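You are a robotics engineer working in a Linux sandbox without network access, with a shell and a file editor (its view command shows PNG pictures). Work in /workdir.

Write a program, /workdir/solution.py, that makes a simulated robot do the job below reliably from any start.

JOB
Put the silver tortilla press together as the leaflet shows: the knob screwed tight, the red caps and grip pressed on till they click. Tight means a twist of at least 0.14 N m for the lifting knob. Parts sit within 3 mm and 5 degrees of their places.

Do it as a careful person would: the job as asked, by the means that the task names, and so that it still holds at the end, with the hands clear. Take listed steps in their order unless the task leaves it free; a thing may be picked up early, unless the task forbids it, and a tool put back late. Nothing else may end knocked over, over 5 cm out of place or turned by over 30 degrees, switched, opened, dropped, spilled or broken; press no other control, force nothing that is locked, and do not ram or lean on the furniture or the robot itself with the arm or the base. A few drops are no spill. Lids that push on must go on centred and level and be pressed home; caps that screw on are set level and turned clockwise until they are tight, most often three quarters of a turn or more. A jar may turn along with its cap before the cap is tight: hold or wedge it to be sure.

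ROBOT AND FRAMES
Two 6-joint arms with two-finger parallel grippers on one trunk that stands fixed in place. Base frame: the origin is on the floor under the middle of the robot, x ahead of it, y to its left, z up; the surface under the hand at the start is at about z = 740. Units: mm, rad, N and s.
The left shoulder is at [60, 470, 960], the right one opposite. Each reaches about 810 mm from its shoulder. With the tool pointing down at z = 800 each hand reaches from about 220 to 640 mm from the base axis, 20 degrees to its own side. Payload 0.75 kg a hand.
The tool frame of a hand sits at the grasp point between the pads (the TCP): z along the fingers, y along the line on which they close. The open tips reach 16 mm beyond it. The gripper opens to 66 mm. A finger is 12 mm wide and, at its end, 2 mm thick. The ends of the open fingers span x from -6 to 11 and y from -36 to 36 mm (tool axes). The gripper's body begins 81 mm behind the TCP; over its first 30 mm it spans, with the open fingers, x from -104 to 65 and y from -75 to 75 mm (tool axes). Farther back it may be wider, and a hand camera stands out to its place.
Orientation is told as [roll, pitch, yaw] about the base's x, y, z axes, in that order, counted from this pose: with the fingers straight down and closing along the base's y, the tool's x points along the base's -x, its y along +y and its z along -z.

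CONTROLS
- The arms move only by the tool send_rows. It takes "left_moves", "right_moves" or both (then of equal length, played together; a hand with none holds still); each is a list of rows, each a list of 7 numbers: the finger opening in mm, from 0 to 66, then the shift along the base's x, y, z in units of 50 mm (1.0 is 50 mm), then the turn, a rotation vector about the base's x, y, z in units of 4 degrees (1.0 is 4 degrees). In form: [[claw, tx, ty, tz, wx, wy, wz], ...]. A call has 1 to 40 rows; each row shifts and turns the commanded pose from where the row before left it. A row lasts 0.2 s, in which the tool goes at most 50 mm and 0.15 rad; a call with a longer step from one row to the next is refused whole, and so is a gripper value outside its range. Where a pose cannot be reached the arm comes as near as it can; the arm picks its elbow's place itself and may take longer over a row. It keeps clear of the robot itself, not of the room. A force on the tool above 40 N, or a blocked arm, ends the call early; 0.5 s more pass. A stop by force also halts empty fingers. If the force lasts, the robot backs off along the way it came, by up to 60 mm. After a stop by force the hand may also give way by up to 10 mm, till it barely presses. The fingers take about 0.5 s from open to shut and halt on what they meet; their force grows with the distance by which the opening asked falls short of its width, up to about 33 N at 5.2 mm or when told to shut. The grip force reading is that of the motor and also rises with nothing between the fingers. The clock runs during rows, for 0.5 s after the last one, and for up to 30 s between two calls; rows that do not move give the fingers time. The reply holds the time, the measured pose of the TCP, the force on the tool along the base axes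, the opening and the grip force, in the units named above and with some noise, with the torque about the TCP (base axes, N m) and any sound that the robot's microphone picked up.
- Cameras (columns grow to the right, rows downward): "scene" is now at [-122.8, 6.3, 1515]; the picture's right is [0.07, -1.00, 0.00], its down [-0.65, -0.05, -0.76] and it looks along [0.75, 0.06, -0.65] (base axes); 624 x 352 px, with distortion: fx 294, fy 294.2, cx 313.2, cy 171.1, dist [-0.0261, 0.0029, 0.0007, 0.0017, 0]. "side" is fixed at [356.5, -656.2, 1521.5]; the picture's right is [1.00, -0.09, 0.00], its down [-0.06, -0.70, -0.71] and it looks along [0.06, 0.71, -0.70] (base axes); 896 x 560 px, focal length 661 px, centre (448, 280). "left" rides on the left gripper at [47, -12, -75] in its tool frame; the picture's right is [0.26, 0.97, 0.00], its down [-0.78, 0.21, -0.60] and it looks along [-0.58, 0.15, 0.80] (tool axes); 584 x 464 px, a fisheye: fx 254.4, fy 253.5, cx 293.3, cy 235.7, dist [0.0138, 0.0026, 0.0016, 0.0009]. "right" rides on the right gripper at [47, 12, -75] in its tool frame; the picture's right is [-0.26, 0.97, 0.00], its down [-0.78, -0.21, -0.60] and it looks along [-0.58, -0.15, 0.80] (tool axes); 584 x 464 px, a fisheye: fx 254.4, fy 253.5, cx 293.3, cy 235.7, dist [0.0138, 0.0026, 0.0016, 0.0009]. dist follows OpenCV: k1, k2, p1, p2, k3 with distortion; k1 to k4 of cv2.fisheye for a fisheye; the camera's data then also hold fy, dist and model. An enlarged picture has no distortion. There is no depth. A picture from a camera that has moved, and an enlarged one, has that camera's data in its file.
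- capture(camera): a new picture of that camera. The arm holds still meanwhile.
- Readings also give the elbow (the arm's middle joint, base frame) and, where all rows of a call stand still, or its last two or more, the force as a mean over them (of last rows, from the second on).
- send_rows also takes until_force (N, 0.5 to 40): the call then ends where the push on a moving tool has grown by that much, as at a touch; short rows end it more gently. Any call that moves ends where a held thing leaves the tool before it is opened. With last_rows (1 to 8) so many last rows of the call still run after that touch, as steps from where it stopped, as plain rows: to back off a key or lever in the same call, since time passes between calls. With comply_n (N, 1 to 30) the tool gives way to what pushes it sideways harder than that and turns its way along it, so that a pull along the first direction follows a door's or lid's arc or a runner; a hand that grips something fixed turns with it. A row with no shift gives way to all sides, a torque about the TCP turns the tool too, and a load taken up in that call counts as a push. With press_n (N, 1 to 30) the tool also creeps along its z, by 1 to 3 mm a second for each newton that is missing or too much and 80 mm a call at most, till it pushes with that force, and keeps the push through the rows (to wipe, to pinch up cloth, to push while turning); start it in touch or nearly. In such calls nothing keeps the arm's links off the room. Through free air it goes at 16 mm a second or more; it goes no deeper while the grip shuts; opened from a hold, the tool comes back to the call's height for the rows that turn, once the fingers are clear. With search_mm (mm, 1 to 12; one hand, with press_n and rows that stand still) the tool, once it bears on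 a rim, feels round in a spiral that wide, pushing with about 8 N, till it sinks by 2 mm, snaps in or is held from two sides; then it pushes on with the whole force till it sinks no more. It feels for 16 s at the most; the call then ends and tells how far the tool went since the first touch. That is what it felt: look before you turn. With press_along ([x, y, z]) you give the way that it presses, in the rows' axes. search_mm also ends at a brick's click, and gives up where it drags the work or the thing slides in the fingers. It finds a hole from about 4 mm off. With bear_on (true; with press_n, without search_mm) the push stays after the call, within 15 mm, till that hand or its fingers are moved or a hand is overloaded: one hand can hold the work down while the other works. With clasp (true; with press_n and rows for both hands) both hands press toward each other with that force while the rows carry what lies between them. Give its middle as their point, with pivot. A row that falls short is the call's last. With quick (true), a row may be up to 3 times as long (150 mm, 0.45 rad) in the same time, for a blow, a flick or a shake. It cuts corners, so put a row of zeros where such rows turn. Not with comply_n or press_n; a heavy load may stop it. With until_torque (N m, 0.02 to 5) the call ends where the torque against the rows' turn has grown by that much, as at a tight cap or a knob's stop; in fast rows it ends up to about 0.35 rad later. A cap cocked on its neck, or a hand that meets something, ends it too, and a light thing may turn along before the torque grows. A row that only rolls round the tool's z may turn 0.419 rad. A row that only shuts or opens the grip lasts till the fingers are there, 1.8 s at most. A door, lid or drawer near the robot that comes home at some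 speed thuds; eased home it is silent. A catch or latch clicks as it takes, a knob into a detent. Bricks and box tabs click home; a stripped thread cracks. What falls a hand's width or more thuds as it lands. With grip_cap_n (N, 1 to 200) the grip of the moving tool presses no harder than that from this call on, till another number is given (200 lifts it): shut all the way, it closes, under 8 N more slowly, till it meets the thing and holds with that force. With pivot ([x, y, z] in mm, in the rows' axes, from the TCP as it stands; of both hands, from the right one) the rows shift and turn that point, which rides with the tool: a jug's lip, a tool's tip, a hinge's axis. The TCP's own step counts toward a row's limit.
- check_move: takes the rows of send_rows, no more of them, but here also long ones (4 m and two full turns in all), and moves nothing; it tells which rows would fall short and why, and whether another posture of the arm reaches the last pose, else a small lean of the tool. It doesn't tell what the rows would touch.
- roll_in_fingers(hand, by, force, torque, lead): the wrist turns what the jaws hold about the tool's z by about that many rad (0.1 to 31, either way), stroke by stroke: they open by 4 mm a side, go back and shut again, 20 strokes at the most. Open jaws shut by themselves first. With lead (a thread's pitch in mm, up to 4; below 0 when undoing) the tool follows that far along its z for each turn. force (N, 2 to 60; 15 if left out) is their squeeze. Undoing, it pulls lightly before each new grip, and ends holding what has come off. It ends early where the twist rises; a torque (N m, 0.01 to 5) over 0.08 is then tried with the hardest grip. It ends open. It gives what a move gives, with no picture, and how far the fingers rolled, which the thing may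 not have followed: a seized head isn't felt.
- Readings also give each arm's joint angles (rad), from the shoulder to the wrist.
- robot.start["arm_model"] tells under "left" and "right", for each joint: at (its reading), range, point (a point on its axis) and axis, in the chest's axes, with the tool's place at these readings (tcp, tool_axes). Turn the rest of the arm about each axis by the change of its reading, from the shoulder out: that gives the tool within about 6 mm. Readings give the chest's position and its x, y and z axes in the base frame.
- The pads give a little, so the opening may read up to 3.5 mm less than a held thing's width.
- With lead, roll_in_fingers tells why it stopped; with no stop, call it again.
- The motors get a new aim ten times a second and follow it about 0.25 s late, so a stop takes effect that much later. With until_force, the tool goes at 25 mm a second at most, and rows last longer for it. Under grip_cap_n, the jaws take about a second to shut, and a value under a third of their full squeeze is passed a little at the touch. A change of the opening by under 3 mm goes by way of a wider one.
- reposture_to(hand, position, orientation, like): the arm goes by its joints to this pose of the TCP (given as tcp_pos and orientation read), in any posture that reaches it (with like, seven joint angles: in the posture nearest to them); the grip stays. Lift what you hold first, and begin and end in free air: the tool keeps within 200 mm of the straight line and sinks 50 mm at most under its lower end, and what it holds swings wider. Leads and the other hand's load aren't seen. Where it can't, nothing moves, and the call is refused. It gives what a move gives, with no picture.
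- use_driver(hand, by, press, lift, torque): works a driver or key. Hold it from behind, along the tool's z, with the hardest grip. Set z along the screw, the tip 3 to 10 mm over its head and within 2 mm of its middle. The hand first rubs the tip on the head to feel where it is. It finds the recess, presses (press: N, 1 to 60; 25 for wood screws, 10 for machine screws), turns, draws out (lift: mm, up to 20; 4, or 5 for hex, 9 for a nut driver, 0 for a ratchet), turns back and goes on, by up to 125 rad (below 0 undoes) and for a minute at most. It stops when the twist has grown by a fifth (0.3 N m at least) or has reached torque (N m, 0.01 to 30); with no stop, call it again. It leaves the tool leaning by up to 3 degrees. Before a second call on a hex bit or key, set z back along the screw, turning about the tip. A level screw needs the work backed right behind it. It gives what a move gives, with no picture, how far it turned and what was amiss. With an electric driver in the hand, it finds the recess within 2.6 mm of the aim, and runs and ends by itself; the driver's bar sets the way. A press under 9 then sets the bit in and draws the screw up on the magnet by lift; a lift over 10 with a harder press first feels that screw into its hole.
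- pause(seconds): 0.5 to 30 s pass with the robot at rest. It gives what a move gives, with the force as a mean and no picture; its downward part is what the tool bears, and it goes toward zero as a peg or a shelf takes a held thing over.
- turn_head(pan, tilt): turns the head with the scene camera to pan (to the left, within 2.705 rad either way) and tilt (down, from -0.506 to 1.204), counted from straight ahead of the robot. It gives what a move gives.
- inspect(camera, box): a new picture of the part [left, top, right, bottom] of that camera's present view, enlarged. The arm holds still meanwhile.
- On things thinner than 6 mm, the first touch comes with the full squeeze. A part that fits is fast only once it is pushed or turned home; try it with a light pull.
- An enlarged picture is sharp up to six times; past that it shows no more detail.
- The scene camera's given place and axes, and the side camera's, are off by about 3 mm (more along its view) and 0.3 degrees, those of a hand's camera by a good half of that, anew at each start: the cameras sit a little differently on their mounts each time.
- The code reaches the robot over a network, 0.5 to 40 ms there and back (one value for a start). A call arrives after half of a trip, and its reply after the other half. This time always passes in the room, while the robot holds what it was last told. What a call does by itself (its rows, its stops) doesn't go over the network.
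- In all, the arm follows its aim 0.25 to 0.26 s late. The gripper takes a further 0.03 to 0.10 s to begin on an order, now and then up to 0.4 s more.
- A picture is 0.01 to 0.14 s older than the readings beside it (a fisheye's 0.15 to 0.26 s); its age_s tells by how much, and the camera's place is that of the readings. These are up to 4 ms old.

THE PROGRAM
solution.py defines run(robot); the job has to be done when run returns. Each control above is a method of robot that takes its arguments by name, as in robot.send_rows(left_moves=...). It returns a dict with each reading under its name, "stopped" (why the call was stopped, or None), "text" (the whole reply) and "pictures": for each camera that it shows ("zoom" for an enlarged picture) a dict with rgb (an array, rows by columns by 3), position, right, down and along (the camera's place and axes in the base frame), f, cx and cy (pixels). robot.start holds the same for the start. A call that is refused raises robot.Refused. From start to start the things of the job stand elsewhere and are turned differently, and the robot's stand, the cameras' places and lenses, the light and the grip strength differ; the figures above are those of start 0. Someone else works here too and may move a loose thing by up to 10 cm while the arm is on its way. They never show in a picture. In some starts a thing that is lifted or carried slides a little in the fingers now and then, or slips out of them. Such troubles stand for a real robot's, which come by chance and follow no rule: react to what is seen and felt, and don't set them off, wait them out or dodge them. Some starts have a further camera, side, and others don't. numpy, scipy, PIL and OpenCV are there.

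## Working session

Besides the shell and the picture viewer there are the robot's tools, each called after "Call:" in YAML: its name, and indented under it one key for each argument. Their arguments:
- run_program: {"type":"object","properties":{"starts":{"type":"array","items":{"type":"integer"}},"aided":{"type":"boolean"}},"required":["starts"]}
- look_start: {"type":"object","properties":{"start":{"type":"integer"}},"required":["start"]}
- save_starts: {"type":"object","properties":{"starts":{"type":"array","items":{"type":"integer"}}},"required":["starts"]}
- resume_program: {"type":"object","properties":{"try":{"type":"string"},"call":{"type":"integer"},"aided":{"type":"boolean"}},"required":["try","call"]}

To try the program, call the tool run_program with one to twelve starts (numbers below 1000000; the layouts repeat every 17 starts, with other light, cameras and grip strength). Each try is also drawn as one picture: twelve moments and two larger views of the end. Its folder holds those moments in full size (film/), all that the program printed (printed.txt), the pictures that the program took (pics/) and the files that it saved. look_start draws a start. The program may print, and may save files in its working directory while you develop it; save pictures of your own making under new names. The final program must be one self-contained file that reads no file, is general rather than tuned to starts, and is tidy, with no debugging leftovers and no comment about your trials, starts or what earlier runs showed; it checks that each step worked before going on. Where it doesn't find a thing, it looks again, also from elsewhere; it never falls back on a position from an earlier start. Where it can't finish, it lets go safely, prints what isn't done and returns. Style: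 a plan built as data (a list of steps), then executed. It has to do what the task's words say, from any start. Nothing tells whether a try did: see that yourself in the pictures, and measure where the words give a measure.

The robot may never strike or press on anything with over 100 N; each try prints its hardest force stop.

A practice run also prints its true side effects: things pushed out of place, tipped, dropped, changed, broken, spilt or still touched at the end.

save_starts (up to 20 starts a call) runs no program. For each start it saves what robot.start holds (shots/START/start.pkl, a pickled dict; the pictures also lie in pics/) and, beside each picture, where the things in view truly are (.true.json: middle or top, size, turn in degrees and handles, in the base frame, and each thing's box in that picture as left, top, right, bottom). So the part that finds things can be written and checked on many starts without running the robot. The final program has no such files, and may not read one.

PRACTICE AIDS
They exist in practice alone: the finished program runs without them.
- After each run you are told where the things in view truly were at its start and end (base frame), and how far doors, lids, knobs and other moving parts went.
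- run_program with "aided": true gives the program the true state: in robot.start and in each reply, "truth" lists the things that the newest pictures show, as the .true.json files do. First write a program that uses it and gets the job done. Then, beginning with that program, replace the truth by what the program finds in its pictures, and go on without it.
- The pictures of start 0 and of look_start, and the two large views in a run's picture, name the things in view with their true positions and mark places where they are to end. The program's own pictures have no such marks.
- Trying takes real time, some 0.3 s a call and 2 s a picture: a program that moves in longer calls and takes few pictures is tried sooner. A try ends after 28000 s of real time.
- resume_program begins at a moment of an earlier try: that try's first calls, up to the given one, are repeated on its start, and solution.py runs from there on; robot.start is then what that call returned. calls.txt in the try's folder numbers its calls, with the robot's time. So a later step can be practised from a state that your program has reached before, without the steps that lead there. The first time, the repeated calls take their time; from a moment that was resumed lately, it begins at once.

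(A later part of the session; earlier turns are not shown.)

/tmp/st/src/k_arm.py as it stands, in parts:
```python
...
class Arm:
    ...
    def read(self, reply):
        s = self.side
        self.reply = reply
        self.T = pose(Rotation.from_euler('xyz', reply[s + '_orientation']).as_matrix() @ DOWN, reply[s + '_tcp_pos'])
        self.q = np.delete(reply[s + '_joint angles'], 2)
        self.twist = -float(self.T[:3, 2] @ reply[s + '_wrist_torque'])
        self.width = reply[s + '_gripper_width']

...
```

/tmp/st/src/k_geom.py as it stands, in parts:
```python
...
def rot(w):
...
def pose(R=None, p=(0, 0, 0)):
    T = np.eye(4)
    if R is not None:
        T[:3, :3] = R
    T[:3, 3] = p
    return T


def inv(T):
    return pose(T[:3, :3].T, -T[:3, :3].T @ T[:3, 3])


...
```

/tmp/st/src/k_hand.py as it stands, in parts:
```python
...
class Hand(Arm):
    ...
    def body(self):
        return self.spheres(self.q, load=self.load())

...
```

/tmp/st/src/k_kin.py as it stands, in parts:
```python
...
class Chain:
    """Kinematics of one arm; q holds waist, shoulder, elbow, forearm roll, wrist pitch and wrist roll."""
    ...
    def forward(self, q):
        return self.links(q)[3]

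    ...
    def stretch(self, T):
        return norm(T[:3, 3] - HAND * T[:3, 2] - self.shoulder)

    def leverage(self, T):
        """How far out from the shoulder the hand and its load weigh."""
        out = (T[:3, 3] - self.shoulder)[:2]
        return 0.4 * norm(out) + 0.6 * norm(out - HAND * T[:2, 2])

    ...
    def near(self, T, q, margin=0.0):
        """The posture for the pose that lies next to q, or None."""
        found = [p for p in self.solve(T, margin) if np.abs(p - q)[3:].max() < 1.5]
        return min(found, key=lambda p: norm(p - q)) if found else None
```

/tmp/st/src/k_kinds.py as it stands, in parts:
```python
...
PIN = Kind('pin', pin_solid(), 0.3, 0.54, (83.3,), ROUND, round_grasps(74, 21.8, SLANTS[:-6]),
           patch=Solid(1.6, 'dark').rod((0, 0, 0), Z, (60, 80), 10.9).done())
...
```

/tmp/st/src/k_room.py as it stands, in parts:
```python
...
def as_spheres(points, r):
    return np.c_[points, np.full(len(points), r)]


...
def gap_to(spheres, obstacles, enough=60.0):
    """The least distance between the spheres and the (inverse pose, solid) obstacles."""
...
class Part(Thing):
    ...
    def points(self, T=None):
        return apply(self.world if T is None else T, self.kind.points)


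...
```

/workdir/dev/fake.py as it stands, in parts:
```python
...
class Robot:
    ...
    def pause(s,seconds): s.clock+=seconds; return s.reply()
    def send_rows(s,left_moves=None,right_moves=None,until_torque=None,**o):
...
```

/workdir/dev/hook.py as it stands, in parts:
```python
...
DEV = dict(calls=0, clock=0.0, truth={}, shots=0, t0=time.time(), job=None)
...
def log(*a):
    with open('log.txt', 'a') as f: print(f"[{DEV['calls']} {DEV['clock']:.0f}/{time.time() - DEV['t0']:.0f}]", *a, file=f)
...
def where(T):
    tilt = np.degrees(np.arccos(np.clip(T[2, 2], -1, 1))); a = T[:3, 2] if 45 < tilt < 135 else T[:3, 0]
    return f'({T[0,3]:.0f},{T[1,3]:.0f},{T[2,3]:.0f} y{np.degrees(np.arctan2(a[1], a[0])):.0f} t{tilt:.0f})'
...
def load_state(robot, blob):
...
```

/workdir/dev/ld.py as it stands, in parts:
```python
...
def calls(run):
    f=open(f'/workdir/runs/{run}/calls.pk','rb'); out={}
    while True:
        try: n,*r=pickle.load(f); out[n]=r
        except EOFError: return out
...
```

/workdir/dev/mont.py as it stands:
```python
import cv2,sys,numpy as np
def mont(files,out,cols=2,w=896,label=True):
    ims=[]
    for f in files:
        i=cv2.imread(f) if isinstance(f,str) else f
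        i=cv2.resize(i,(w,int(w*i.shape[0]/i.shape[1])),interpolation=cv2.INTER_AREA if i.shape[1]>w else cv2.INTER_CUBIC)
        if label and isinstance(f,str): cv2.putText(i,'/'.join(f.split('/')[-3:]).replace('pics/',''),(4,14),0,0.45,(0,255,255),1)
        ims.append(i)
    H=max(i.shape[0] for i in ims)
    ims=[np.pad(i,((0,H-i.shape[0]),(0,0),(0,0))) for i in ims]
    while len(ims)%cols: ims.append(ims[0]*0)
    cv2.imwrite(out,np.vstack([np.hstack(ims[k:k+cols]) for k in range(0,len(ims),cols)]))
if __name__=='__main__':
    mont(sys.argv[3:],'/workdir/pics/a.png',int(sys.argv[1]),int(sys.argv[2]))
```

View /workdir/runs/048_start86/film.png

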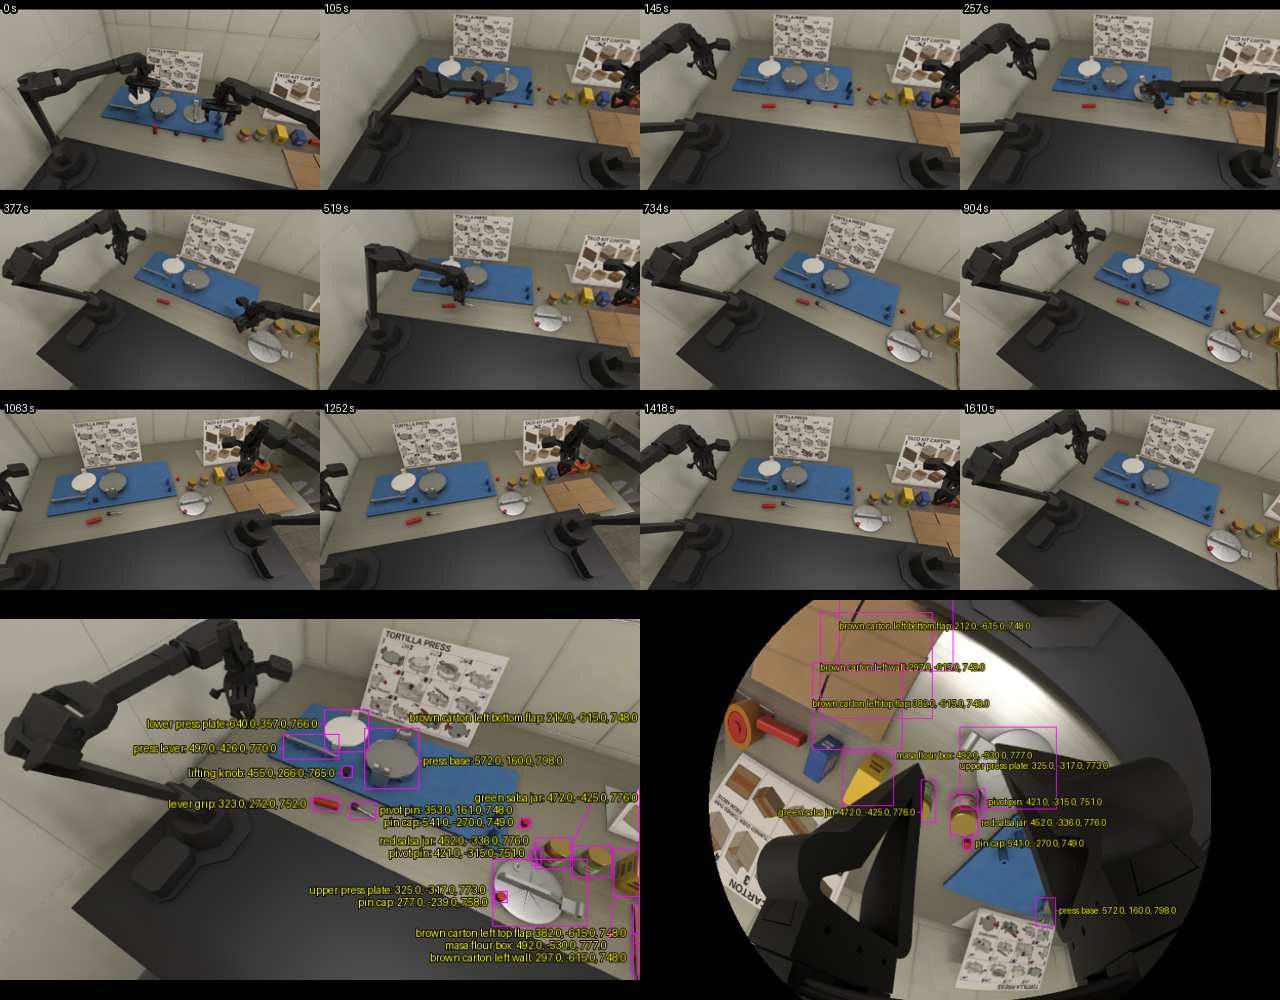

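```bash
cd /workdir; head -40 runs/048_start86/log.txt | cut -c1-330; ls runs/048_start86/ov | head -40; python dev/mont.py 3 520 runs/048_start86/ov/{0130,0133,0136,0148,0153,0160}.jpg
```

```text
[4 2/10] STEP 0 set the base where both hands reach it
[28 8/517]  survey base(573,159,752 y-90 t0) upper(567,-56,752 y-90 t0) lower(642,356,752 y-176 t0) lever(498,520,770 y-180 t0) pin(508,-191,752 y-3 t0) pin(449,-191,752 y-3 t0) grip(371,168,740 y-5 t0) knob(386,41,740 y6 t0) cap(386,-121,740 y8 t0) cap(541,-272,740 y9 t0) drift (0.0 0.0 0.0)
[28 8/577]  take left grip (371,168,740 y-5 t0) s48 c0.9
[32 107/600]    look l 32 ok grip:0.83/108 (-4.4 -1.9 10.6) tool (-0.3 -0.0 -2.7 -1.3 -1.5 1.5) 
[35 110/607]    look l 3 ok grip:0.77/95 (2.3 -1.1 -2.2) tool (-1.0 0.3 -2.1 -1.3 -1.7 1.4) 
[39 114/613]   pinched w22.4 off (-0.1 1.1 0.9 -0.1 -0.1 0.2)
[42 117/620]    look l 3 ok grip:0.75/85 (0.6 -0.5 -1.3) tool (-1.0 0.3 -2.1 -1.3 -1.7 1.4)  slip(0.5 -0.3 -1.2 0.4 0.1 -0.5)
[42 117/620]  put (313,298,752 y-90 t90)
[44 124/630] TROUBLE the grip is no longer in the fingers @ bring_near park hop put look
[45 124/631]   ! send_rows stopped: stopped in row 1 (left hand): the held thing left the tool; the commanded pose is now the measured one heard: None 
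[75 131/739]  survey base(576,168,752 y-90 t0) upper(570,-47,752 y-90 t0) lower(645,365,752 y4 t0) lever(501,528,770 y180 t1) pin(512,-183,752 y-4 t0) pin(452,-183,752 y-2 t0) grip(334,243,752 y100 t90) knob(389,50,740 y6 t0) cap(389,-112,740 y-8 t0) cap(544,-262,740 y-7 t0) drift (2.8 8.8 0.0)
[75 131/780]  take left knob (389,50,740 y6 t0) s0 c0.3
[79 173/805]    look l 32 ok knob:0.65/62 (-1.4 -5.6 8.2) tool (0.2 1.2 -7.4 -0.0 0.1 1.1) 
[84 177/814]    look l 3 ok knob:0.59/63 (-0.0 -0.6 -0.4) tool (0.2 1.4 -7.1 0.0 0.2 1.1) 
[87 181/818]   pinched w28.1 off (0.3 -1.1 0.6 -0.1 -0.4 0.1)
[90 183/826]    look l 3 ok knob:0.66/60 (-0.2 -0.2 -1.8) tool (0.2 1.4 -7.1 0.0 0.2 1.1)  slip(-0.8 -0.3 -1.8 -0.1 1.8 -0.0)
[90 183/826]  put (456,268,752 y-30 t0)
[94 189/837]    look l 3 ok knob:0.59/60 (0.1 -0.1 0.1) tool (0.1 0.4 -2.1 0.0 0.0 1.0)  slip(-0.8 -0.3 -1.6 -0.4 1.9 0.0)
[101 196/853]    look l 32 ok knob:0.72/63 (-0.6 -0.2 6.2) tool (0.1 0.3 -7.5 0.1 0.1 0.9) 
[102 202/867]  take right cap (388,-115,740 y-8 t0) s0 c0.4
[106 207/877]    look r 32 ok cap:0.82/57 (6.1 4.9 0.4) tool (-2.3 -1.4 -0.4 1.0 -0.1 -0.0) 
[110 211/883]    look r 3 ok cap:0.76/59 (0.1 -1.5 -0.6) tool (-2.3 -1.0 0.0 1.2 -0.1 -0.0) 
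[116 217/893]   pinched w20.6 off (-0.9 0.3 -0.9 0.2 0.2 0.2)
[119 220/901]    look r 3 ok cap:0.81/42 (1.0 -0.3 0.0) tool (-2.3 -1.0 0.0 1.2 -0.1 -0.0)  slip(1.8 -0.5 -0.0 -0.8 -2.9 0.0)
[119 220/901]  put (355,-175,740 y45 t0)
[122 223/910]    look r 3 ok cap:0.82/42 (0.2 -0.3 -0.3) tool (-0.7 -0.3 0.0 0.4 -0.0 -0.0)  slip(1.8 -0.9 -0.3 -1.6 -2.1 -0.0)
[130 231/926]    look r 32 ok cap:0.84/58 (-1.7 2.0 1.8) tool (-0.3 -1.4 -1.6 0.6 0.7 -0.0) 
[130 231/940]  take right upper plate (568,-49,752 y-90 t0) s40 c2.8
[133 244/958]    look r 32 ok upper:0.66/270 (-5.1 1.5 -3.8) tool (1.7 -1.5 1.1 -0.5 0.8 -0.4) 
[136 246/963]    look r 3 ok upper:0.67/236 (0.7 1.6 -0.7) tool (1.2 -2.0 1.7 -0.6 0.7 -0.5) 
[142 252/971]   pinched w11.7 off (-0.3 -0.5 -2.2 0.1 -0.1 -0.1)
[142 252/971]  draw to (439,-60,752 y-65 t0)
[143 255/977]   drawn (439,-61,754 y-66 t1)
[148 260/988]    look r 3 ok upper:0.67/193 (0.9 1.0 1.0) tool (1.2 -2.0 1.7 -0.6 0.7 -0.5)  slip(0.7 1.0 1.1 0.1 0.8 0.2)
[148 260/988]  put (293,-293,740 y180 t0)
[149 263/1000]   ! send_rows stopped: stopped in row 5 (right hand): the arm was blocked; the commanded pose is now the measured one heard: None 
[149 263/1000] TROUBLE the right hand fell short (stopped in row 5 (right hand): the arm was blocked; the commanded pose is now the measured one) @ bring_near park hop put go travel carry_out
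[149 263/1003]  put (312,-294,740 y180 t0)
[153 273/1030]    look r 3 ok upper:0.65/201 (0.3 -0.6 -0.0) tool (0.1 -0.1 0.2 -0.1 0.1 -0.4)  slip(-1.0 -0.4 0.5 0.6 3.7 -0.6)
[160 280/1045]    look r 32 ok upper:0.67/263 (3.2 -1.4 -5.0) tool (-2.9 -0.8 4.5 -2.1 0.1 -1.9) 
0032.jpg
0035.jpg
0042.jpg
0079.jpg
0084.jpg
0090.jpg
0094.jpg
0101.jpg
0106.jpg
0110.jpg
0119.jpg
0122.jpg
0130.jpg
0133.jpg
0136.jpg
0148.jpg
0153.jpg
0160.jpg
0230.jpg
0234.jpg
0242.jpg
0245.jpg
0251.jpg
0257.jpg
0298.jpg
0305.jpg
0312.jpg
0315.jpg
0322.jpg
0327.jpg
0330.jpg
0335.jpg
0338.jpg
0345.jpg
0348.jpg
```

View /workdir/pics/a.png

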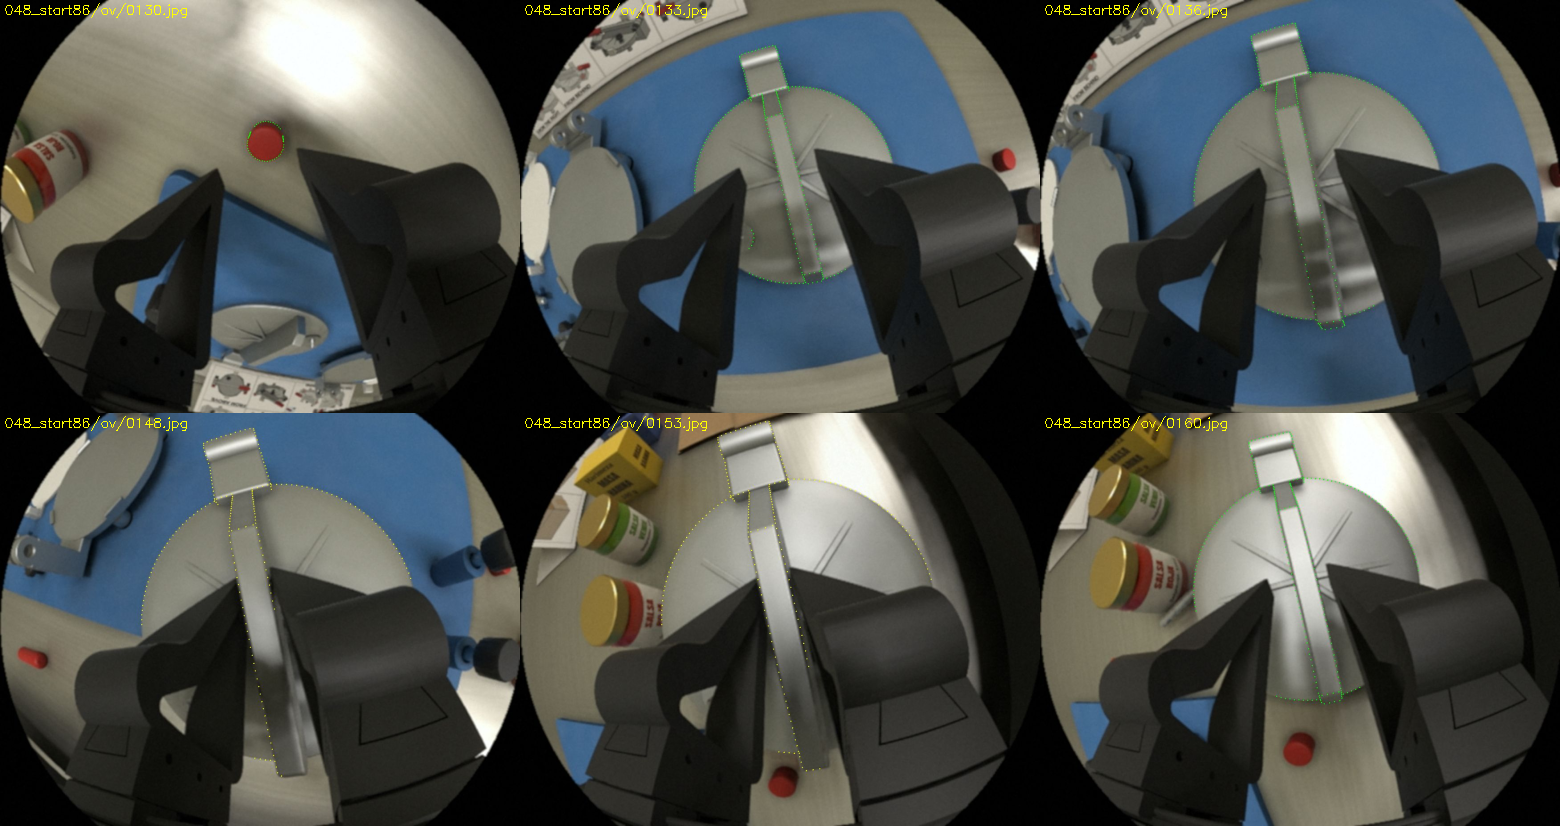

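```bash
cd /workdir; cat src/k_arm.py; cat > dev/t36.py <<'E'
exec(open('/workdir/dev/ld.py').read())
run,c=sys.argv[1],int(sys.argv[2])
job=load_state(None,open(f'/workdir/runs/{run}/tr_{c}.pk','rb').read()); DEV['job']=job
C=calls(run); h=next(h for h in job.hands if h.held is not None); s=h.side
for n in range(c-7,c+4):
    name,k,r=C[n]
    print(n,name,len(k.get(s+'_moves',[])),r.get(s+'_tcp_pos'),r.get(s+'_contact_force'),np.degrees(r.get(s+'_orientation',[0])),(r.get('stopped') or '')[:50])
    if n in (c,c+1): print(np.array(k[s+'_moves'])[:,1:]*[50,50,50,4,4,4])
print(where(h.held.world), [where(p.world) for p in job.room.parts if p.kind is PIN])
for t in job.room.fixed+job.room.parts:
    if t is not h.held: print(t.name, round(gap_to(h.body(),[(inv(t.world),t.solid)]),1), round(gap_to(as_spheres(h.held.points(),0),[(inv(t.world),t.solid)]),1))
E
python dev/t36.py 048_start86 149; grep "arm was blocked" runs/04[5678]*/log.txt | grep TROUBLE | cut -c1-50,150-260
```

```text
STIFFNESS = vec(150, 140, 200, 45, 100, 11) * 1e3
BAND = vec(2.5, 18.5, 5.5, 1.5, 2, 1) * 1e-3


class Arm:
    """One arm: keeps the commanded pose, and leads each joint by its friction and by what the tool is to
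    exert: a force (N) and a torque about the vertical (wring, N mm)."""

    def __init__(self, robot, side, reply):
        self.robot, self.side, self.chain = robot, side, Chain(side)
        self.claw, self.trim = 66.0, np.zeros(6)
        self.exert, self.wring = np.zeros(3), 0.0
        self.read(reply)
        self.resync()

    def rest(self, q=None):
        """Takes note that the robot aims at the posture, or else about where the arm is, as it does after a stop."""
        self.aim, self.lead, self.heading = (self.q if q is None else q) + self.trim, -self.trim, np.zeros(6)
        self.adrift = q is None

    def band(self, q):
        """How far each joint trails its aim for friction; the shoulder's grows with its load."""
        load = 3.8e-5 * (self.chain.leverage(self.chain.forward(q)) - 450) + 5e-4 * max(self.exert[2], 0)
        return BAND + vec(0, load, 0, 0, 0, 0)

    def read(self, reply):
        s = self.side
        self.reply = reply
        self.T = pose(Rotation.from_euler('xyz', reply[s + '_orientation']).as_matrix() @ DOWN, reply[s + '_tcp_pos'])
        self.q = np.delete(reply[s + '_joint angles'], 2)
        self.twist = -float(self.T[:3, 2] @ reply[s + '_wrist_torque'])
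        self.width = reply[s + '_gripper_width']

    def rows(self, aims):
        """The rows that take the command through the aims."""
        rows, T = [], self.chain.forward(self.aim + self.lead)
        for q in aims:
            self.aim, self.lead = q, np.r_[self.exert, self.wring * Z] @ self.chain.jacobian(q) / STIFFNESS
            N = self.chain.forward(q + self.lead)
            d, w = N[:3, 3] - T[:3, 3], rotvec(N[:3, :3] @ T[:3, :3].T)
            rolls = norm(d) < 0.01 and norm(np.cross(w, N[:3, 2])) < 1e-5
            n = int(max(1, np.ceil(norm(d) / 49), np.ceil(norm(w) / (0.41 if rolls else 0.147))))
            rows += [[float(self.claw), *(d / n / 50).tolist(), *(np.degrees(w) / n / 4).tolist()]] * n
            T = N
        return rows

    def send(self, rows, **options):
        self.read(self.robot.send_rows(**{self.side + '_moves': rows}, **options))
        return self.reply

    def follow(self, path, still=0, touching=False, **options):
        """Plays a path of postures, one a row; tells whether it ran to its end."""
        if self.adrift and not touching:
            self.resync()
        turned_at, heading, aims = self.q.copy(), self.heading.copy(), []
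        q, aim, band = self.q, self.aim, self.band(path[-1])
        for p in path:
            moves = np.abs(p - q) > 0.9e-3
            turned_at = np.where(moves & (np.sign(p - q) != heading), q, turned_at)
            heading = np.where(moves, np.sign(p - q), heading)
            aim = np.where(moves, p + band * heading + self.trim, aim)
            q = np.where(moves, p, q)
            aims.append(aim)
        if not self.play(aims + aims[-1:] * still, **options):
            return False
        if not touching:
            moved = (self.q - turned_at) * heading > 2.2e-3
            lag = aim - self.trim - self.q
            self.trim = np.clip(self.trim + lag - np.where(moved, band * heading, np.clip(lag, -band, band)), -0.06, 0.06)
            heading = np.where(moved | (heading == self.heading), heading, 0)
        self.heading = heading
        return True

    def play(self, aims, **options):
        rows = self.rows(aims)
        for i in range(0, len(rows), 40):
            reply = self.send(rows[i:i + 40], **options)
            if reply['stopped'] or 'out of reach' in reply['text']:
                self.rest() if reply['stopped'] else self.resync()
                return False
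        return True

    def resync(self):
        """Sets the commanded pose to the measured one."""
        s, now, q = self.side, self.reply, self.chain.near(self.T, self.q)
        with suppress(self.robot.Refused):
            self.read(self.robot.reposture_to(hand=s, position=now[s + '_tcp_pos'], orientation=now[s + '_orientation'],
                                              like=now[s + '_joint angles']))
        self.rest(q)

    def line(self, T, step=30.0, turn=0.12, start=None):
        """Postures along the straight way to a pose, or None where the arm cannot follow it."""
        q = self.q if start is None else start
        A = self.chain.forward(q)
        d, w = T[:3, 3] - A[:3, 3], rotvec(T[:3, :3] @ A[:3, :3].T)
        n, path = int(max(1, np.ceil(norm(d) / step), np.ceil(norm(w) / turn))), []
        for k in range(1, n + 1):
            q = self.chain.near(between(A, T, k / n), q)
            if q is None:
                return None
            path.append(q)
        return path

    def sweep(self, postures, step=42.0, turn=0.135):
        """Postures along the way by the joints through the given ones, eased at both ends."""
        knots = [self.q] + list(postures)
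        fine = np.vstack([self.q] + [np.linspace(a, b, 13)[1:] for a, b in zip(knots, knots[1:])])
        poses = [self.chain.forward(q) for q in fine]
        cost = [max(norm(b[:3, 3] - a[:3, 3]) / step, norm(rotvec(b[:3, :3] @ a[:3, :3].T)) / turn,
                    np.abs(p - q).max() / 0.25, 1e-6) for a, b, p, q in zip(poses, poses[1:], fine, fine[1:])]
        s = np.r_[0, np.cumsum(cost)]
        speed = np.r_[0.45, np.ones(max(0, int(np.ceil(s[-1] - 0.9)))), 0.45]
        at = np.cumsum(speed) / speed.sum() * s[-1]
        return list(np.column_stack([np.interp(at, s, fine[:, j]) for j in range(6)]))

    def settle(self, q, within=1.0, point=(0, 0, 0), tries=4):
        """Corrects the posture till a point of the tool is read within so many mm of its place.

        Small errors are made up without the shoulder, which has the most friction."""
        for _ in range(tries):
            J = self.chain.jacobian(q)
            J = np.vstack([J[:3] + np.cross(J[3:].T, self.T[:3, :3] @ point).T, 45 * J[3:]])
            e = J @ (q - self.q)
            if norm(e) < 1.2 * within:
                break
            step = q - self.q
            if abs(step[1]) < 0.008:
                J[:, 1] = 0
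                step = np.linalg.solve(J.T @ J + 150 * np.eye(6), J.T @ e)
            if not self.follow([self.q + 0.85 * step], still=1):
                break

    def roll(self, angle, step, **options):
        """Turns the last joint alone, clockwise as seen along the tool, to the angle."""
        goal = np.r_[self.aim[:5], self.chain.sign * angle]
        return self.play(np.linspace(self.aim, goal, int(norm(goal - self.aim) / step) + 2)[1:], **options)

    def relax(self):
        """Stops pushing on whatever is touched."""
        self.exert, self.wring = np.zeros(3), 0.0
        self.play([self.q + self.trim] * 2)
        self.heading = np.zeros(6)

    def grip(self, claw, **options):
        self.claw = claw
        if self.send([[float(claw), 0, 0, 0, 0, 0, 0]], **options)['stopped']:
            self.rest()
142 send_rows 1 [565.6, -54.2, 784.1] [5.9, 3.7, 0.7] [  -2.4   39.2 -179.8] 
143 send_rows 11 [441.7, -62.4, 784.6] [5.7, 4.3, 0.1] [  -1.8   39.2 -156.9] 
144 send_rows 6 [440.6, -58.8, 836.5] [0.5, 0.7, -10.0] [  -2.2   39.8 -156.6] 
145 send_rows 2 [442.6, -61.4, 835.1] [0.7, 0.2, -4.1] [  -2.2   39.9 -157.3] 
146 send_rows 2 [441.4, -64.1, 829.9] [-1.2, -0.4, -4.7] [  -2.1   39.  -157.3] 
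147 pause 0 [441.2, -64.6, 828.7] [0.0, -0.1, -5.0] [  -2.    38.9 -157.3] 
148 capture 0 None None [0.] 
149 send_rows 21 [437.5, -95.7, 837.8] [-1.8, 1.5, -4.5] [   5.8   36.9 -157.5] stopped in row 5 (right hand): the arm was blocked
[[  3.7  -3.   37.6   1.5  -2.3  -1.1]
 [  3.2 -12.7  39.    0.1  -2.4  -2.7]
 [  0.9 -15.3  38.1   0.2  -2.3  -2.8]
 [ -1.4 -17.7  37.    0.3  -2.1  -2.9]
 [ -4.  -14.5   0.6   1.6   1.9  -5.5]
 [ -5.2 -12.7 -30.5   0.2   4.3  -6.7]
 [ -6.3 -14.  -11.8   1.5   2.7  -7. ]
 [ -7.8 -13.7 -11.2   1.3   2.4  -7. ]
 [ -8.5 -14.2 -10.5   1.1   2.1  -7.2]
 [ -9.8 -13.8  -9.7   0.8   1.8  -7.3]
 [-10.5 -14.2  -8.8   0.5   1.5  -7.5]
 [-11.6 -13.7  -7.8   0.1   1.2  -7.5]
 [-12.2 -13.9  -6.7  -0.2   0.9  -7.6]
 [-13.2 -13.3  -5.6  -0.6   0.6  -7.5]
 [-13.7 -13.3  -4.4  -1.    0.3  -7.6]
 [-14.5 -12.5  -3.2  -1.5   0.   -7.4]
 [-14.7 -12.3  -1.9  -1.9  -0.2  -7.4]
 [-15.3 -11.5  -0.6  -2.3  -0.5  -7.2]
 [-13.6  -9.5  -3.   -2.5  -0.5  -6.3]
 [  2.6   6.2 -40.8   0.9   1.6   1.8]
 [ -0.1   1.6 -18.3   0.3   0.8   0.7]]
150 reposture_to 0 [435.1, -97.0, 828.9] [0.3, -0.1, -4.3] [   5.9   35.9 -157.7] 
runs/045_start57/log.txt:[166 269/928] TROUBLE theow the measured one) @ bring_near park hop put go travel carry_out
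runs/046_start69/log.txt:[115 218/691] TROUBLE theow the measured one) @ bring_near park hop put go travel carry_out
runs/048_start86/log.txt:[149 263/1000] TROUBLE thnow the measured one) @ bring_near park hop put go travel carry_outTraceback (most recent call last):
  File "/workdir/dev/t36.py", line 8, in <module>
    if n in (c,c+1): print(np.array(k[s+'_moves'])[:,1:]*[50,50,50,4,4,4])
                                    ~^^^^^^^^^^^^
KeyError: 'right_moves'
```

```bash
cd /workdir; cat > dev/t37.py <<'E'
exec(open('/workdir/dev/ld.py').read())
import glob,re
np.set_printoptions(precision=2)
for d in sorted(glob.glob('/workdir/runs/04[5678]_start*')):
    run=d.split('/')[-1]
    if not os.path.exists(d+'/log.txt'): continue
    L=open(d+'/log.txt').read().split('\n'); C=None
    for i,l in enumerate(L):
        if ' take ' in l and 'upper' in l:
            s='left' if ' left ' in l else 'right'
            for m in L[i+1:i+12]:
                if ' take ' in m or 'TROUBLE' in m or 'STEP' in m: break
                if 'look' in m and 'slip' in m and 'upper' in m:
                    C=C or calls(run); c=int(m[1:].split()[0])+1
                    while C[c][0]!='send_rows': c+=1
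                    p=[r for n,(a,k,r) in C.items() if n<c and s+'_tcp_pos' in r][-1]
                    ch=Chain(s); q=np.delete(p[s+'_joint angles'],2); T=ch.forward(q)
                    rows=np.array(C[c][1].get(s+'_moves',[[0]*7]))[:,1:]*[50,50,50,4,4,4]; qs=[q]; A=T.copy()
                    for r in rows[:5]:
                        A=pose(rot(np.radians(r[3:]))@A[:3,:3],A[:3,3]+r[:3]); qs.append(ch.near(A,qs[-1]) if ch.near(A,qs[-1]) is not None else qs[-1])
                    r=C[c][2]; st=r['stopped']
                    print(run,c,s[0],f'lev {ch.leverage(T):.0f}->{max(ch.leverage(ch.forward(x)) for x in qs):.0f} str {ch.stretch(T):.0f} q1 {q[1]:.2f} dq',(qs[min(4,len(qs)-1)]-q)[:3],'dz',rows[:4,2].round(),'BLOCKED '+str(np.delete(r[s+'_joint angles'],2)-q) if st else '')
                    break
E
python dev/t37.py | awk '{split($5,a,"->"); if (a[1]>455) print}' | sort -k5 | cut -c1-200
```

```text
048_start81 821 l lev 477->479 str 450 q1 0.64 dq [-0.01 -0.07  0.01] dz [34.  0.] 
046_start71 106 r lev 477->481 str 436 q1 0.56 dq [ 0.01 -0.26 -0.05] dz [43. 40. 39.  1.] 
048_start88 99 r lev 478->478 str 437 q1 0.56 dq [ 0.08 -0.32  0.16] dz [32. 28. 19. 16.] 
046_start73 574 r lev 478->479 str 457 q1 0.64 dq [-0.01 -0.08  0.01] dz [36.  0.] 
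045_start60 441 l lev 478->480 str 463 q1 0.56 dq [-0.04 -0.19 -0.07] dz [16. 41. 41.  3.] 
048_start84 187 r lev 480->480 str 449 q1 0.59 dq [-0.   -0.32  0.05] dz [38. 39. 38. 36.] 
046_start73 71 r lev 480->480 str 465 q1 0.54 dq [-0.   -0.34  0.1 ] dz [14. 38. 36. 33.] 
046_start78 130 r lev 480->480 str 468 q1 0.54 dq [-0.09 -0.25  0.19] dz [13. 38. 15. -7.] 
046_start67 163 r lev 481->481 str 450 q1 0.59 dq [-0.   -0.33  0.06] dz [38. 39. 38. 37.] 
048_start90 70 r lev 481->481 str 468 q1 0.55 dq [-0.03 -0.31  0.12] dz [34. 38. 20. 11.] 
045_start66 158 r lev 481->482 str 427 q1 0.60 dq [-0.01 -0.23  0.01] dz [43. 40. 40.  4.] 
046_start72 101 r lev 481->482 str 454 q1 0.57 dq [-0.04 -0.28 -0.03] dz [38. 43. 42.  7.] 
045_start63 76 r lev 482->482 str 443 q1 0.58 dq [-0.01 -0.22  0.05] dz [ 39.  40.  23. -10.] 
046_start68 125 r lev 482->482 str 454 q1 0.56 dq [-0.   -0.31  0.09] dz [13. 37. 36. 35.] 
048_start85 92 r lev 482->485 str 452 q1 0.56 dq [-0.01 -0.2  -0.06] dz [20. 41. 40. -1.] 
048_start80 78 r lev 483->486 str 455 q1 0.56 dq [-0.09 -0.31  0.11] dz [42. 38.  6.  9.] 
045_start61 195 r lev 484->484 str 470 q1 0.52 dq [ 0.   -0.47  0.3 ] dz [32. 31. 28. 24.] 
048_start82 94 r lev 484->485 str 473 q1 0.56 dq [-0.01 -0.2  -0.11] dz [39. 42. 41.  2.] 
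045_start52 202 r lev 485->489 str 438 q1 0.56 dq [ 0.   -0.23 -0.09] dz [24. 24. 42. 41.] 
048_start79 135 l lev 486->486 str 451 q1 0.56 dq [-0.   -0.34  0.1 ] dz [10. 38. 37. 35.] 
048_start81 95 l lev 486->486 str 453 q1 0.61 dq [-0.08 -0.24  0.08] dz [37. 39. 27. -4.] 
045_start58 241 l lev 487->487 str 454 q1 0.61 dq [-0.1  -0.22  0.06] dz [40. 40. 23. -5.] 
045_start56 93 r lev 487->487 str 457 q1 0.56 dq [-0.03 -0.16  0.06] dz [17. 36. -5. -1.] 
048_start87 140 r lev 487->487 str 478 q1 0.60 dq [-0.04 -0.23  0.06] dz [38. 40. 12. -2.] 
048_start86 149 r lev 488->488 str 442 q1 0.58 dq [-0.   -0.34  0.06] dz [38. 39. 38. 37.] BLOCKED [ 0.01 -0.04  0.03  0.    0.16  0.01]
046_start69 115 r lev 488->488 str 442 q1 0.58 dq [-0.02 -0.22  0.03] dz [41. 39. 20. -4.] BLOCKED [ 0.   -0.04 -0.    0.02  0.16  0.02]
046_start71 296 r lev 488->489 str 465 q1 0.65 dq [-0.   -0.08  0.01] dz [38.  0.] 
046_start75 105 l lev 488->491 str 450 q1 0.66 dq [-0.08 -0.28  0.11] dz [40. 38.  9. 12.] 
045_start60 365 r lev 488->492 str 442 q1 0.58 dq [-0.   -0.08 -0.02] dz [32.  3.  3.  3.] 
045_start53 127 r lev 489->489 str 480 q1 0.59 dq [-0.02 -0.27  0.17] dz [39. 38.  5. -4.] 
046_start69 202 l lev 490->490 str 455 q1 0.59 dq [-0.27 -0.24  0.21] dz [ 3. 13. 13. 12.] 
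046_start70 129 r lev 490->491 str 444 q1 0.58 dq [-0.   -0.25 -0.05] dz [42. 41. 41. -0.] 
046_start69 645 l lev 490->499 str 475 q1 0.63 dq [ 0.   -0.   -0.05] dz [15.  0.] 
046_start76 116 l lev 491->491 str 455 q1 0.58 dq [-0.15 -0.34  0.23] dz [33. 33. 12.  3.] 
045_start66 183 r lev 491->491 str 474 q1 0.64 dq [-0.25 -0.29  0.34] dz [ 3. 15. 14. 13.] 
045_start65 199 r lev 491->493 str 454 q1 0.56 dq [-0.06 -0.3   0.09] dz [44. 38.  6.  9.] 
046_start77 115 l lev 491->493 str 455 q1 0.56 dq [-0.03 -0.21 -0.06] dz [17. 42. 41.  5.] 
045_start57 833 r lev 491->499 str 480 q1 0.65 dq [ 0.01 -0.02 -0.03] dz [17.  0.] 
048_start83 130 r lev 492->492 str 472 q1 0.62 dq [-0.09 -0.27  0.09] dz [41. 38.  4.  7.] 
045_start59 265 l lev 493->493 str 463 q1 0.59 dq [-0.18 -0.33  0.22] dz [31. 33. 14.  5.] 
046_start68 645 r lev 493->494 str 472 q1 0.68 dq [-0.01 -0.08  0.01] dz [37.  0.] 
046_start67 790 r lev 495->495 str 474 q1 0.67 dq [-0.01 -0.1   0.04] dz [36.  1.  0.] 
046_start78 719 r lev 495->496 str 473 q1 0.67 dq [-0.01 -0.08  0.01] dz [38.  0.] 
045_start52 230 r lev 496->496 str 486 q1 0.63 dq [-0.18 -0.34  0.32] dz [ 7. 22. 20. 18.] 
048_start93 139 l lev 497->497 str 468 q1 0.59 dq [-0.18 -0.26  0.26] dz [ 8. 33.  6. -5.] 
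046_start78 680 r lev 500->500 str 479 q1 0.69 dq [-0.01 -0.09  0.03] dz [39.  0.] 
046_start71 436 r lev 501->504 str 482 q1 0.74 dq [-0.01 -0.08  0.01] dz [39.  0.] 
046_start72 758 r lev 502->505 str 478 q1 0.71 dq [-0.   -0.07 -0.  ] dz [40.  0.] 
048_start80 625 r lev 502->509 str 479 q1 0.70 dq [ 0.   -0.07 -0.02] dz [46.  0.] 
045_start61 706 r lev 503->503 str 484 q1 0.70 dq [-0.01 -0.08  0.01] dz [39.  0.] 
045_start57 166 r lev 507->510 str 477 q1 0.64 dq [ 0.01 -0.24 -0.06] dz [45. 41. 40.  3.] BLOCKED [-0.   -0.   -0.06  0.09  0.15 -0.13]
048_start83 640 r lev 522->532 str 504 q1 0.77 dq [-0.   -0.   -0.06] dz [20.  0.] 
048_start85 648 r lev 524->524 str 501 q1 0.76 dq [-0.01 -0.09  0.02] dz [41.  0.] 
048_start83 681 r lev 532->532 str 516 q1 0.80 dq [-0.   -0.09  0.03] dz [42.  0.] 
045_start63 856 r lev 547->547 str 510 q1 0.79 dq [-0.01 -0.1   0.03] dz [47.  1.  0.] 
```

```bash
cd /workdir; sed -n '146,152p' runs/048_start86/calls.txt | cut -c1-200; cat > /tmp/x.py <<'E'
import numpy as np
np.set_printoptions(precision=3,suppress=True,linewidth=200)
def run(robot):
    def show(t,r): print(t,r['clock'],np.array(r['right_tcp_pos']).round(),np.array(r['right_joint angles']),r['right_contact_force'],(r['stopped'] or '')[:60])
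    r=robot.pause(seconds=0.5); show('start',r)
    r=robot.send_rows(right_moves=[[0,0,0,0.76,0,0,0]]*3); show('fast',r)
    r=robot.pause(seconds=1); show('wait',r)
    r=robot.pause(seconds=1); show('wait',r)
    for i in range(3):
        r=robot.send_rows(right_moves=[[0,0,0,0.2,0,0,0]]*3); show('slow',r)
E
cp solution.py /tmp/solution_048.py; cp /tmp/x.py solution.py; awk '/STEP 10/{f=1} f' runs/048_start88/log.txt | head -12 | cut -c1-250; head -3 runs/048_start88/log.txt | cut -c1-450
```

```text
146 258.7 s send_rows
147 259.7 s pause
148 259.7 s capture
149 262.9 s send_rows
150 266.9 s reposture_to
151 271.6 s send_rows
152 272.6 s pause
[627 911/2376] STEP 10 press a cap on the lever pin
[631 928/2397]    look r 32 ok cap:0.87/60 (-5.1 -4.3 2.0) tool (2.5 1.4 -3.6 0.1 -0.1 0.7) 
[634 930/2402]    look r 32 ok cap:0.87/58 (-1.8 -0.9 2.4) tool (1.7 0.8 -3.3 0.0 0.3 0.7) 
[634 930/2402] TROUBLE no hand can pick up the cap @ press_on bring fetch picks
[640 937/2424]  survey base(382,-48,740 y93 t1) grip(433,277,740 y15 t0) cap(635,-347,750 y73 t91) drift (-5.3 2.2 0.0)
[647 949/2461]     pin slid (0.0 0.0 -1.0 0.0 0.0 0.0)
[647 949/2462]    look lr 32 ok base:0.56/506 upper:0.56/400 lower:0.63/192 lever:0.58/278 pin:0.64/63 pin:0.78/27 knob:0.82/63 cap:0.83/41 (-5.1 -0.9 6.0) (-4.8 0.3 4.7) tool (2.7 -0.5 -2.3 1.3 0.3 -0.6) (-2.9 1.3 -2.9 -2.0 -1.9 0.5) 
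[647 949/2463]   over; misfits upper(1.4 0.5) lower(1.7 0.3) lever(1.0 0.5) pin(1.2 0.7) pin(1.0 1.1) knob(0.2 0.1) cap(1.6 0.0)
[651 967/2482]    look r 32 ok cap:0.87/60 (-2.1 -0.6 2.5) tool (0.2 0.7 -3.2 -0.5 -0.1 0.5) 
[654 969/2488]    look r 32 ok cap:0.87/58 (-0.4 -0.7 2.3) tool (0.4 0.5 -2.9 -0.1 0.1 0.5) 
[654 969/2488] TROUBLE no hand can pick up the cap @ press_on bring fetch picks
[660 976/2508]  survey base(381,-49,740 y93 t1) grip(432,276,740 y18 t1) cap(634,-348,750 y73 t91) drift (-6.0 0.9 0.0)
[4 2/10] STEP 0 set the base where both hands reach it
[34 8/483]  survey base(619,99,753 y91 t1) upper(631,-144,752 y-89 t1) lower(692,340,753 y-89 t1) lever(554,434,771 y-179 t1) pin(573,-281,752 y-9 t0) pin(513,-281,752 y-2 t0) grip(438,275,740 y6 t0) knob(489,-226,752 y4 t0) cap(415,-176,740 y9 t0) cap(649,-333,751 y-111 t89) drift (0.0 0.0 0.0)
[34 8/559]  take right knob (489,-226,752 y4 t0) s0 c0.3
```

Call:
resume_program:
  try: "048_start86"
  call: 148

```text
start 86: the program ran to its end; ended at 269 s after 7 calls; force stops 0; side effects: tp platen is still touched; picture: runs/049_start86/film.png
truly, at the start (base frame, mm): press base middle [572.0, 160.0, 798.0], turned -90.0 degrees; lower press plate middle [640.0, 357.0, 766.0], turned -176.0 degrees; upper press plate middle [588.0, -55.0, 772.0], turned -90.0 degrees; press lever middle [497.0, 426.0, 770.0], turned -180.0 degrees; pivot pin middle [447.0, -190.0, 792.0], turned -90.0 degrees; pivot pin middle [507.0, -190.0, 792.0], turned -90.0 degrees; pin cap middle [385.0, -120.0, 749.0], turned 111.0 degrees; pin cap middle [541.0, -270.0, 749.0], turned -171.0 degrees; lever grip middle [370.0, 168.0, 779.0], turned 34.0 degrees; lifting knob middle [385.0, 42.0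, 753.0], turned 104.0 degrees; red salsa jar middle [452.0, -335.0, 776.0], turned -100.0 degrees; blue parts board middle [572.0, 160.0, 768.0], turned -90.0 degrees; green salsa jar middle [472.0, -425.0, 776.0], turned -98.0 degrees
truly, at the end (base frame, mm): press base middle [572.0, 160.0, 798.0], turned -90.0 degrees; lower press plate middle [640.0, 357.0, 766.0], turned -176.0 degrees; upper press plate middle [450.0, -76.0, 884.0], turned -67.0 degrees; press lever middle [497.0, 426.0, 770.0], turned -180.0 degrees; pivot pin middle [447.0, -190.0, 792.0], turned -90.0 degrees; pivot pin middle [507.0, -190.0, 792.0], turned -90.0 degrees; pin cap middle [357.0, -181.0, 749.0], turned 150.0 degrees; pin cap middle [541.0, -270.0, 749.0], turned -171.0 degrees; lever grip middle [323.0, 272.0, 752.0], turned -168.0 degrees; lifting knob middle [455.0, 266.0, 765.0], turned 97.0 degrees; red salsa jar middle [452.0, -335.0, 776.0], turned -100.0 degrees; blue parts board middle [572.0, 160.0, 768.0], turned -90.0 degrees; green salsa jar middle [472.0, -425.0, 776.0], turned -98.0 degrees
truly, parts that move: brown carton left wall turns from 90 (shut) to 0 (open) degrees: 2 at the start, 2 to 2 on the way, 2 at the end; brown carton left bottom flap turns from 90 (shut) to 0 (open) degrees: 0 at the start, 0 to 0 on the way, 0 at the end; brown carton left top flap turns from 90 (shut) to 0 (open) degrees: 0 at the start, 0 to 0 on the way, 0 at the end
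start 260.8 [441. -65. 829.] [ 0.918  0.576  0.     1.702 -0.894  0.37  -1.868] [-0.6, -1.1, -4.1] 
fast 262.2 [434. -76. 842.] [ 0.916  0.553  0.     1.623 -0.555  0.572 -2.246] [1.1, 1.0, -3.9] stopped in row 3 (right hand): the arm was blocked; the comm
wait 263.7 [434. -76. 841.] [ 0.916  0.555  0.     1.625 -0.557  0.571 -2.244] [0.7, 1.0, -4.8] 
wait 265.2 [434. -76. 840.] [ 0.916  0.555  0.     1.627 -0.557  0.571 -2.244] [-0.2, 0.1, -4.3] 
slow 266.3 [428. -80. 841.] [ 0.916  0.55   0.     1.613 -0.494  0.623 -2.32 ] [0.2, 0.5, -9.5] 
slow 267.4 [430. -79. 871.] [ 0.916  0.503  0.     1.58  -0.447  0.693 -2.381] [0.4, 0.5, -9.6] 
slow 268.6 [431. -77. 901.] [ 0.916  0.466  0.     1.534 -0.408  0.771 -2.431] [1.1, 1.1, -10.2]
```

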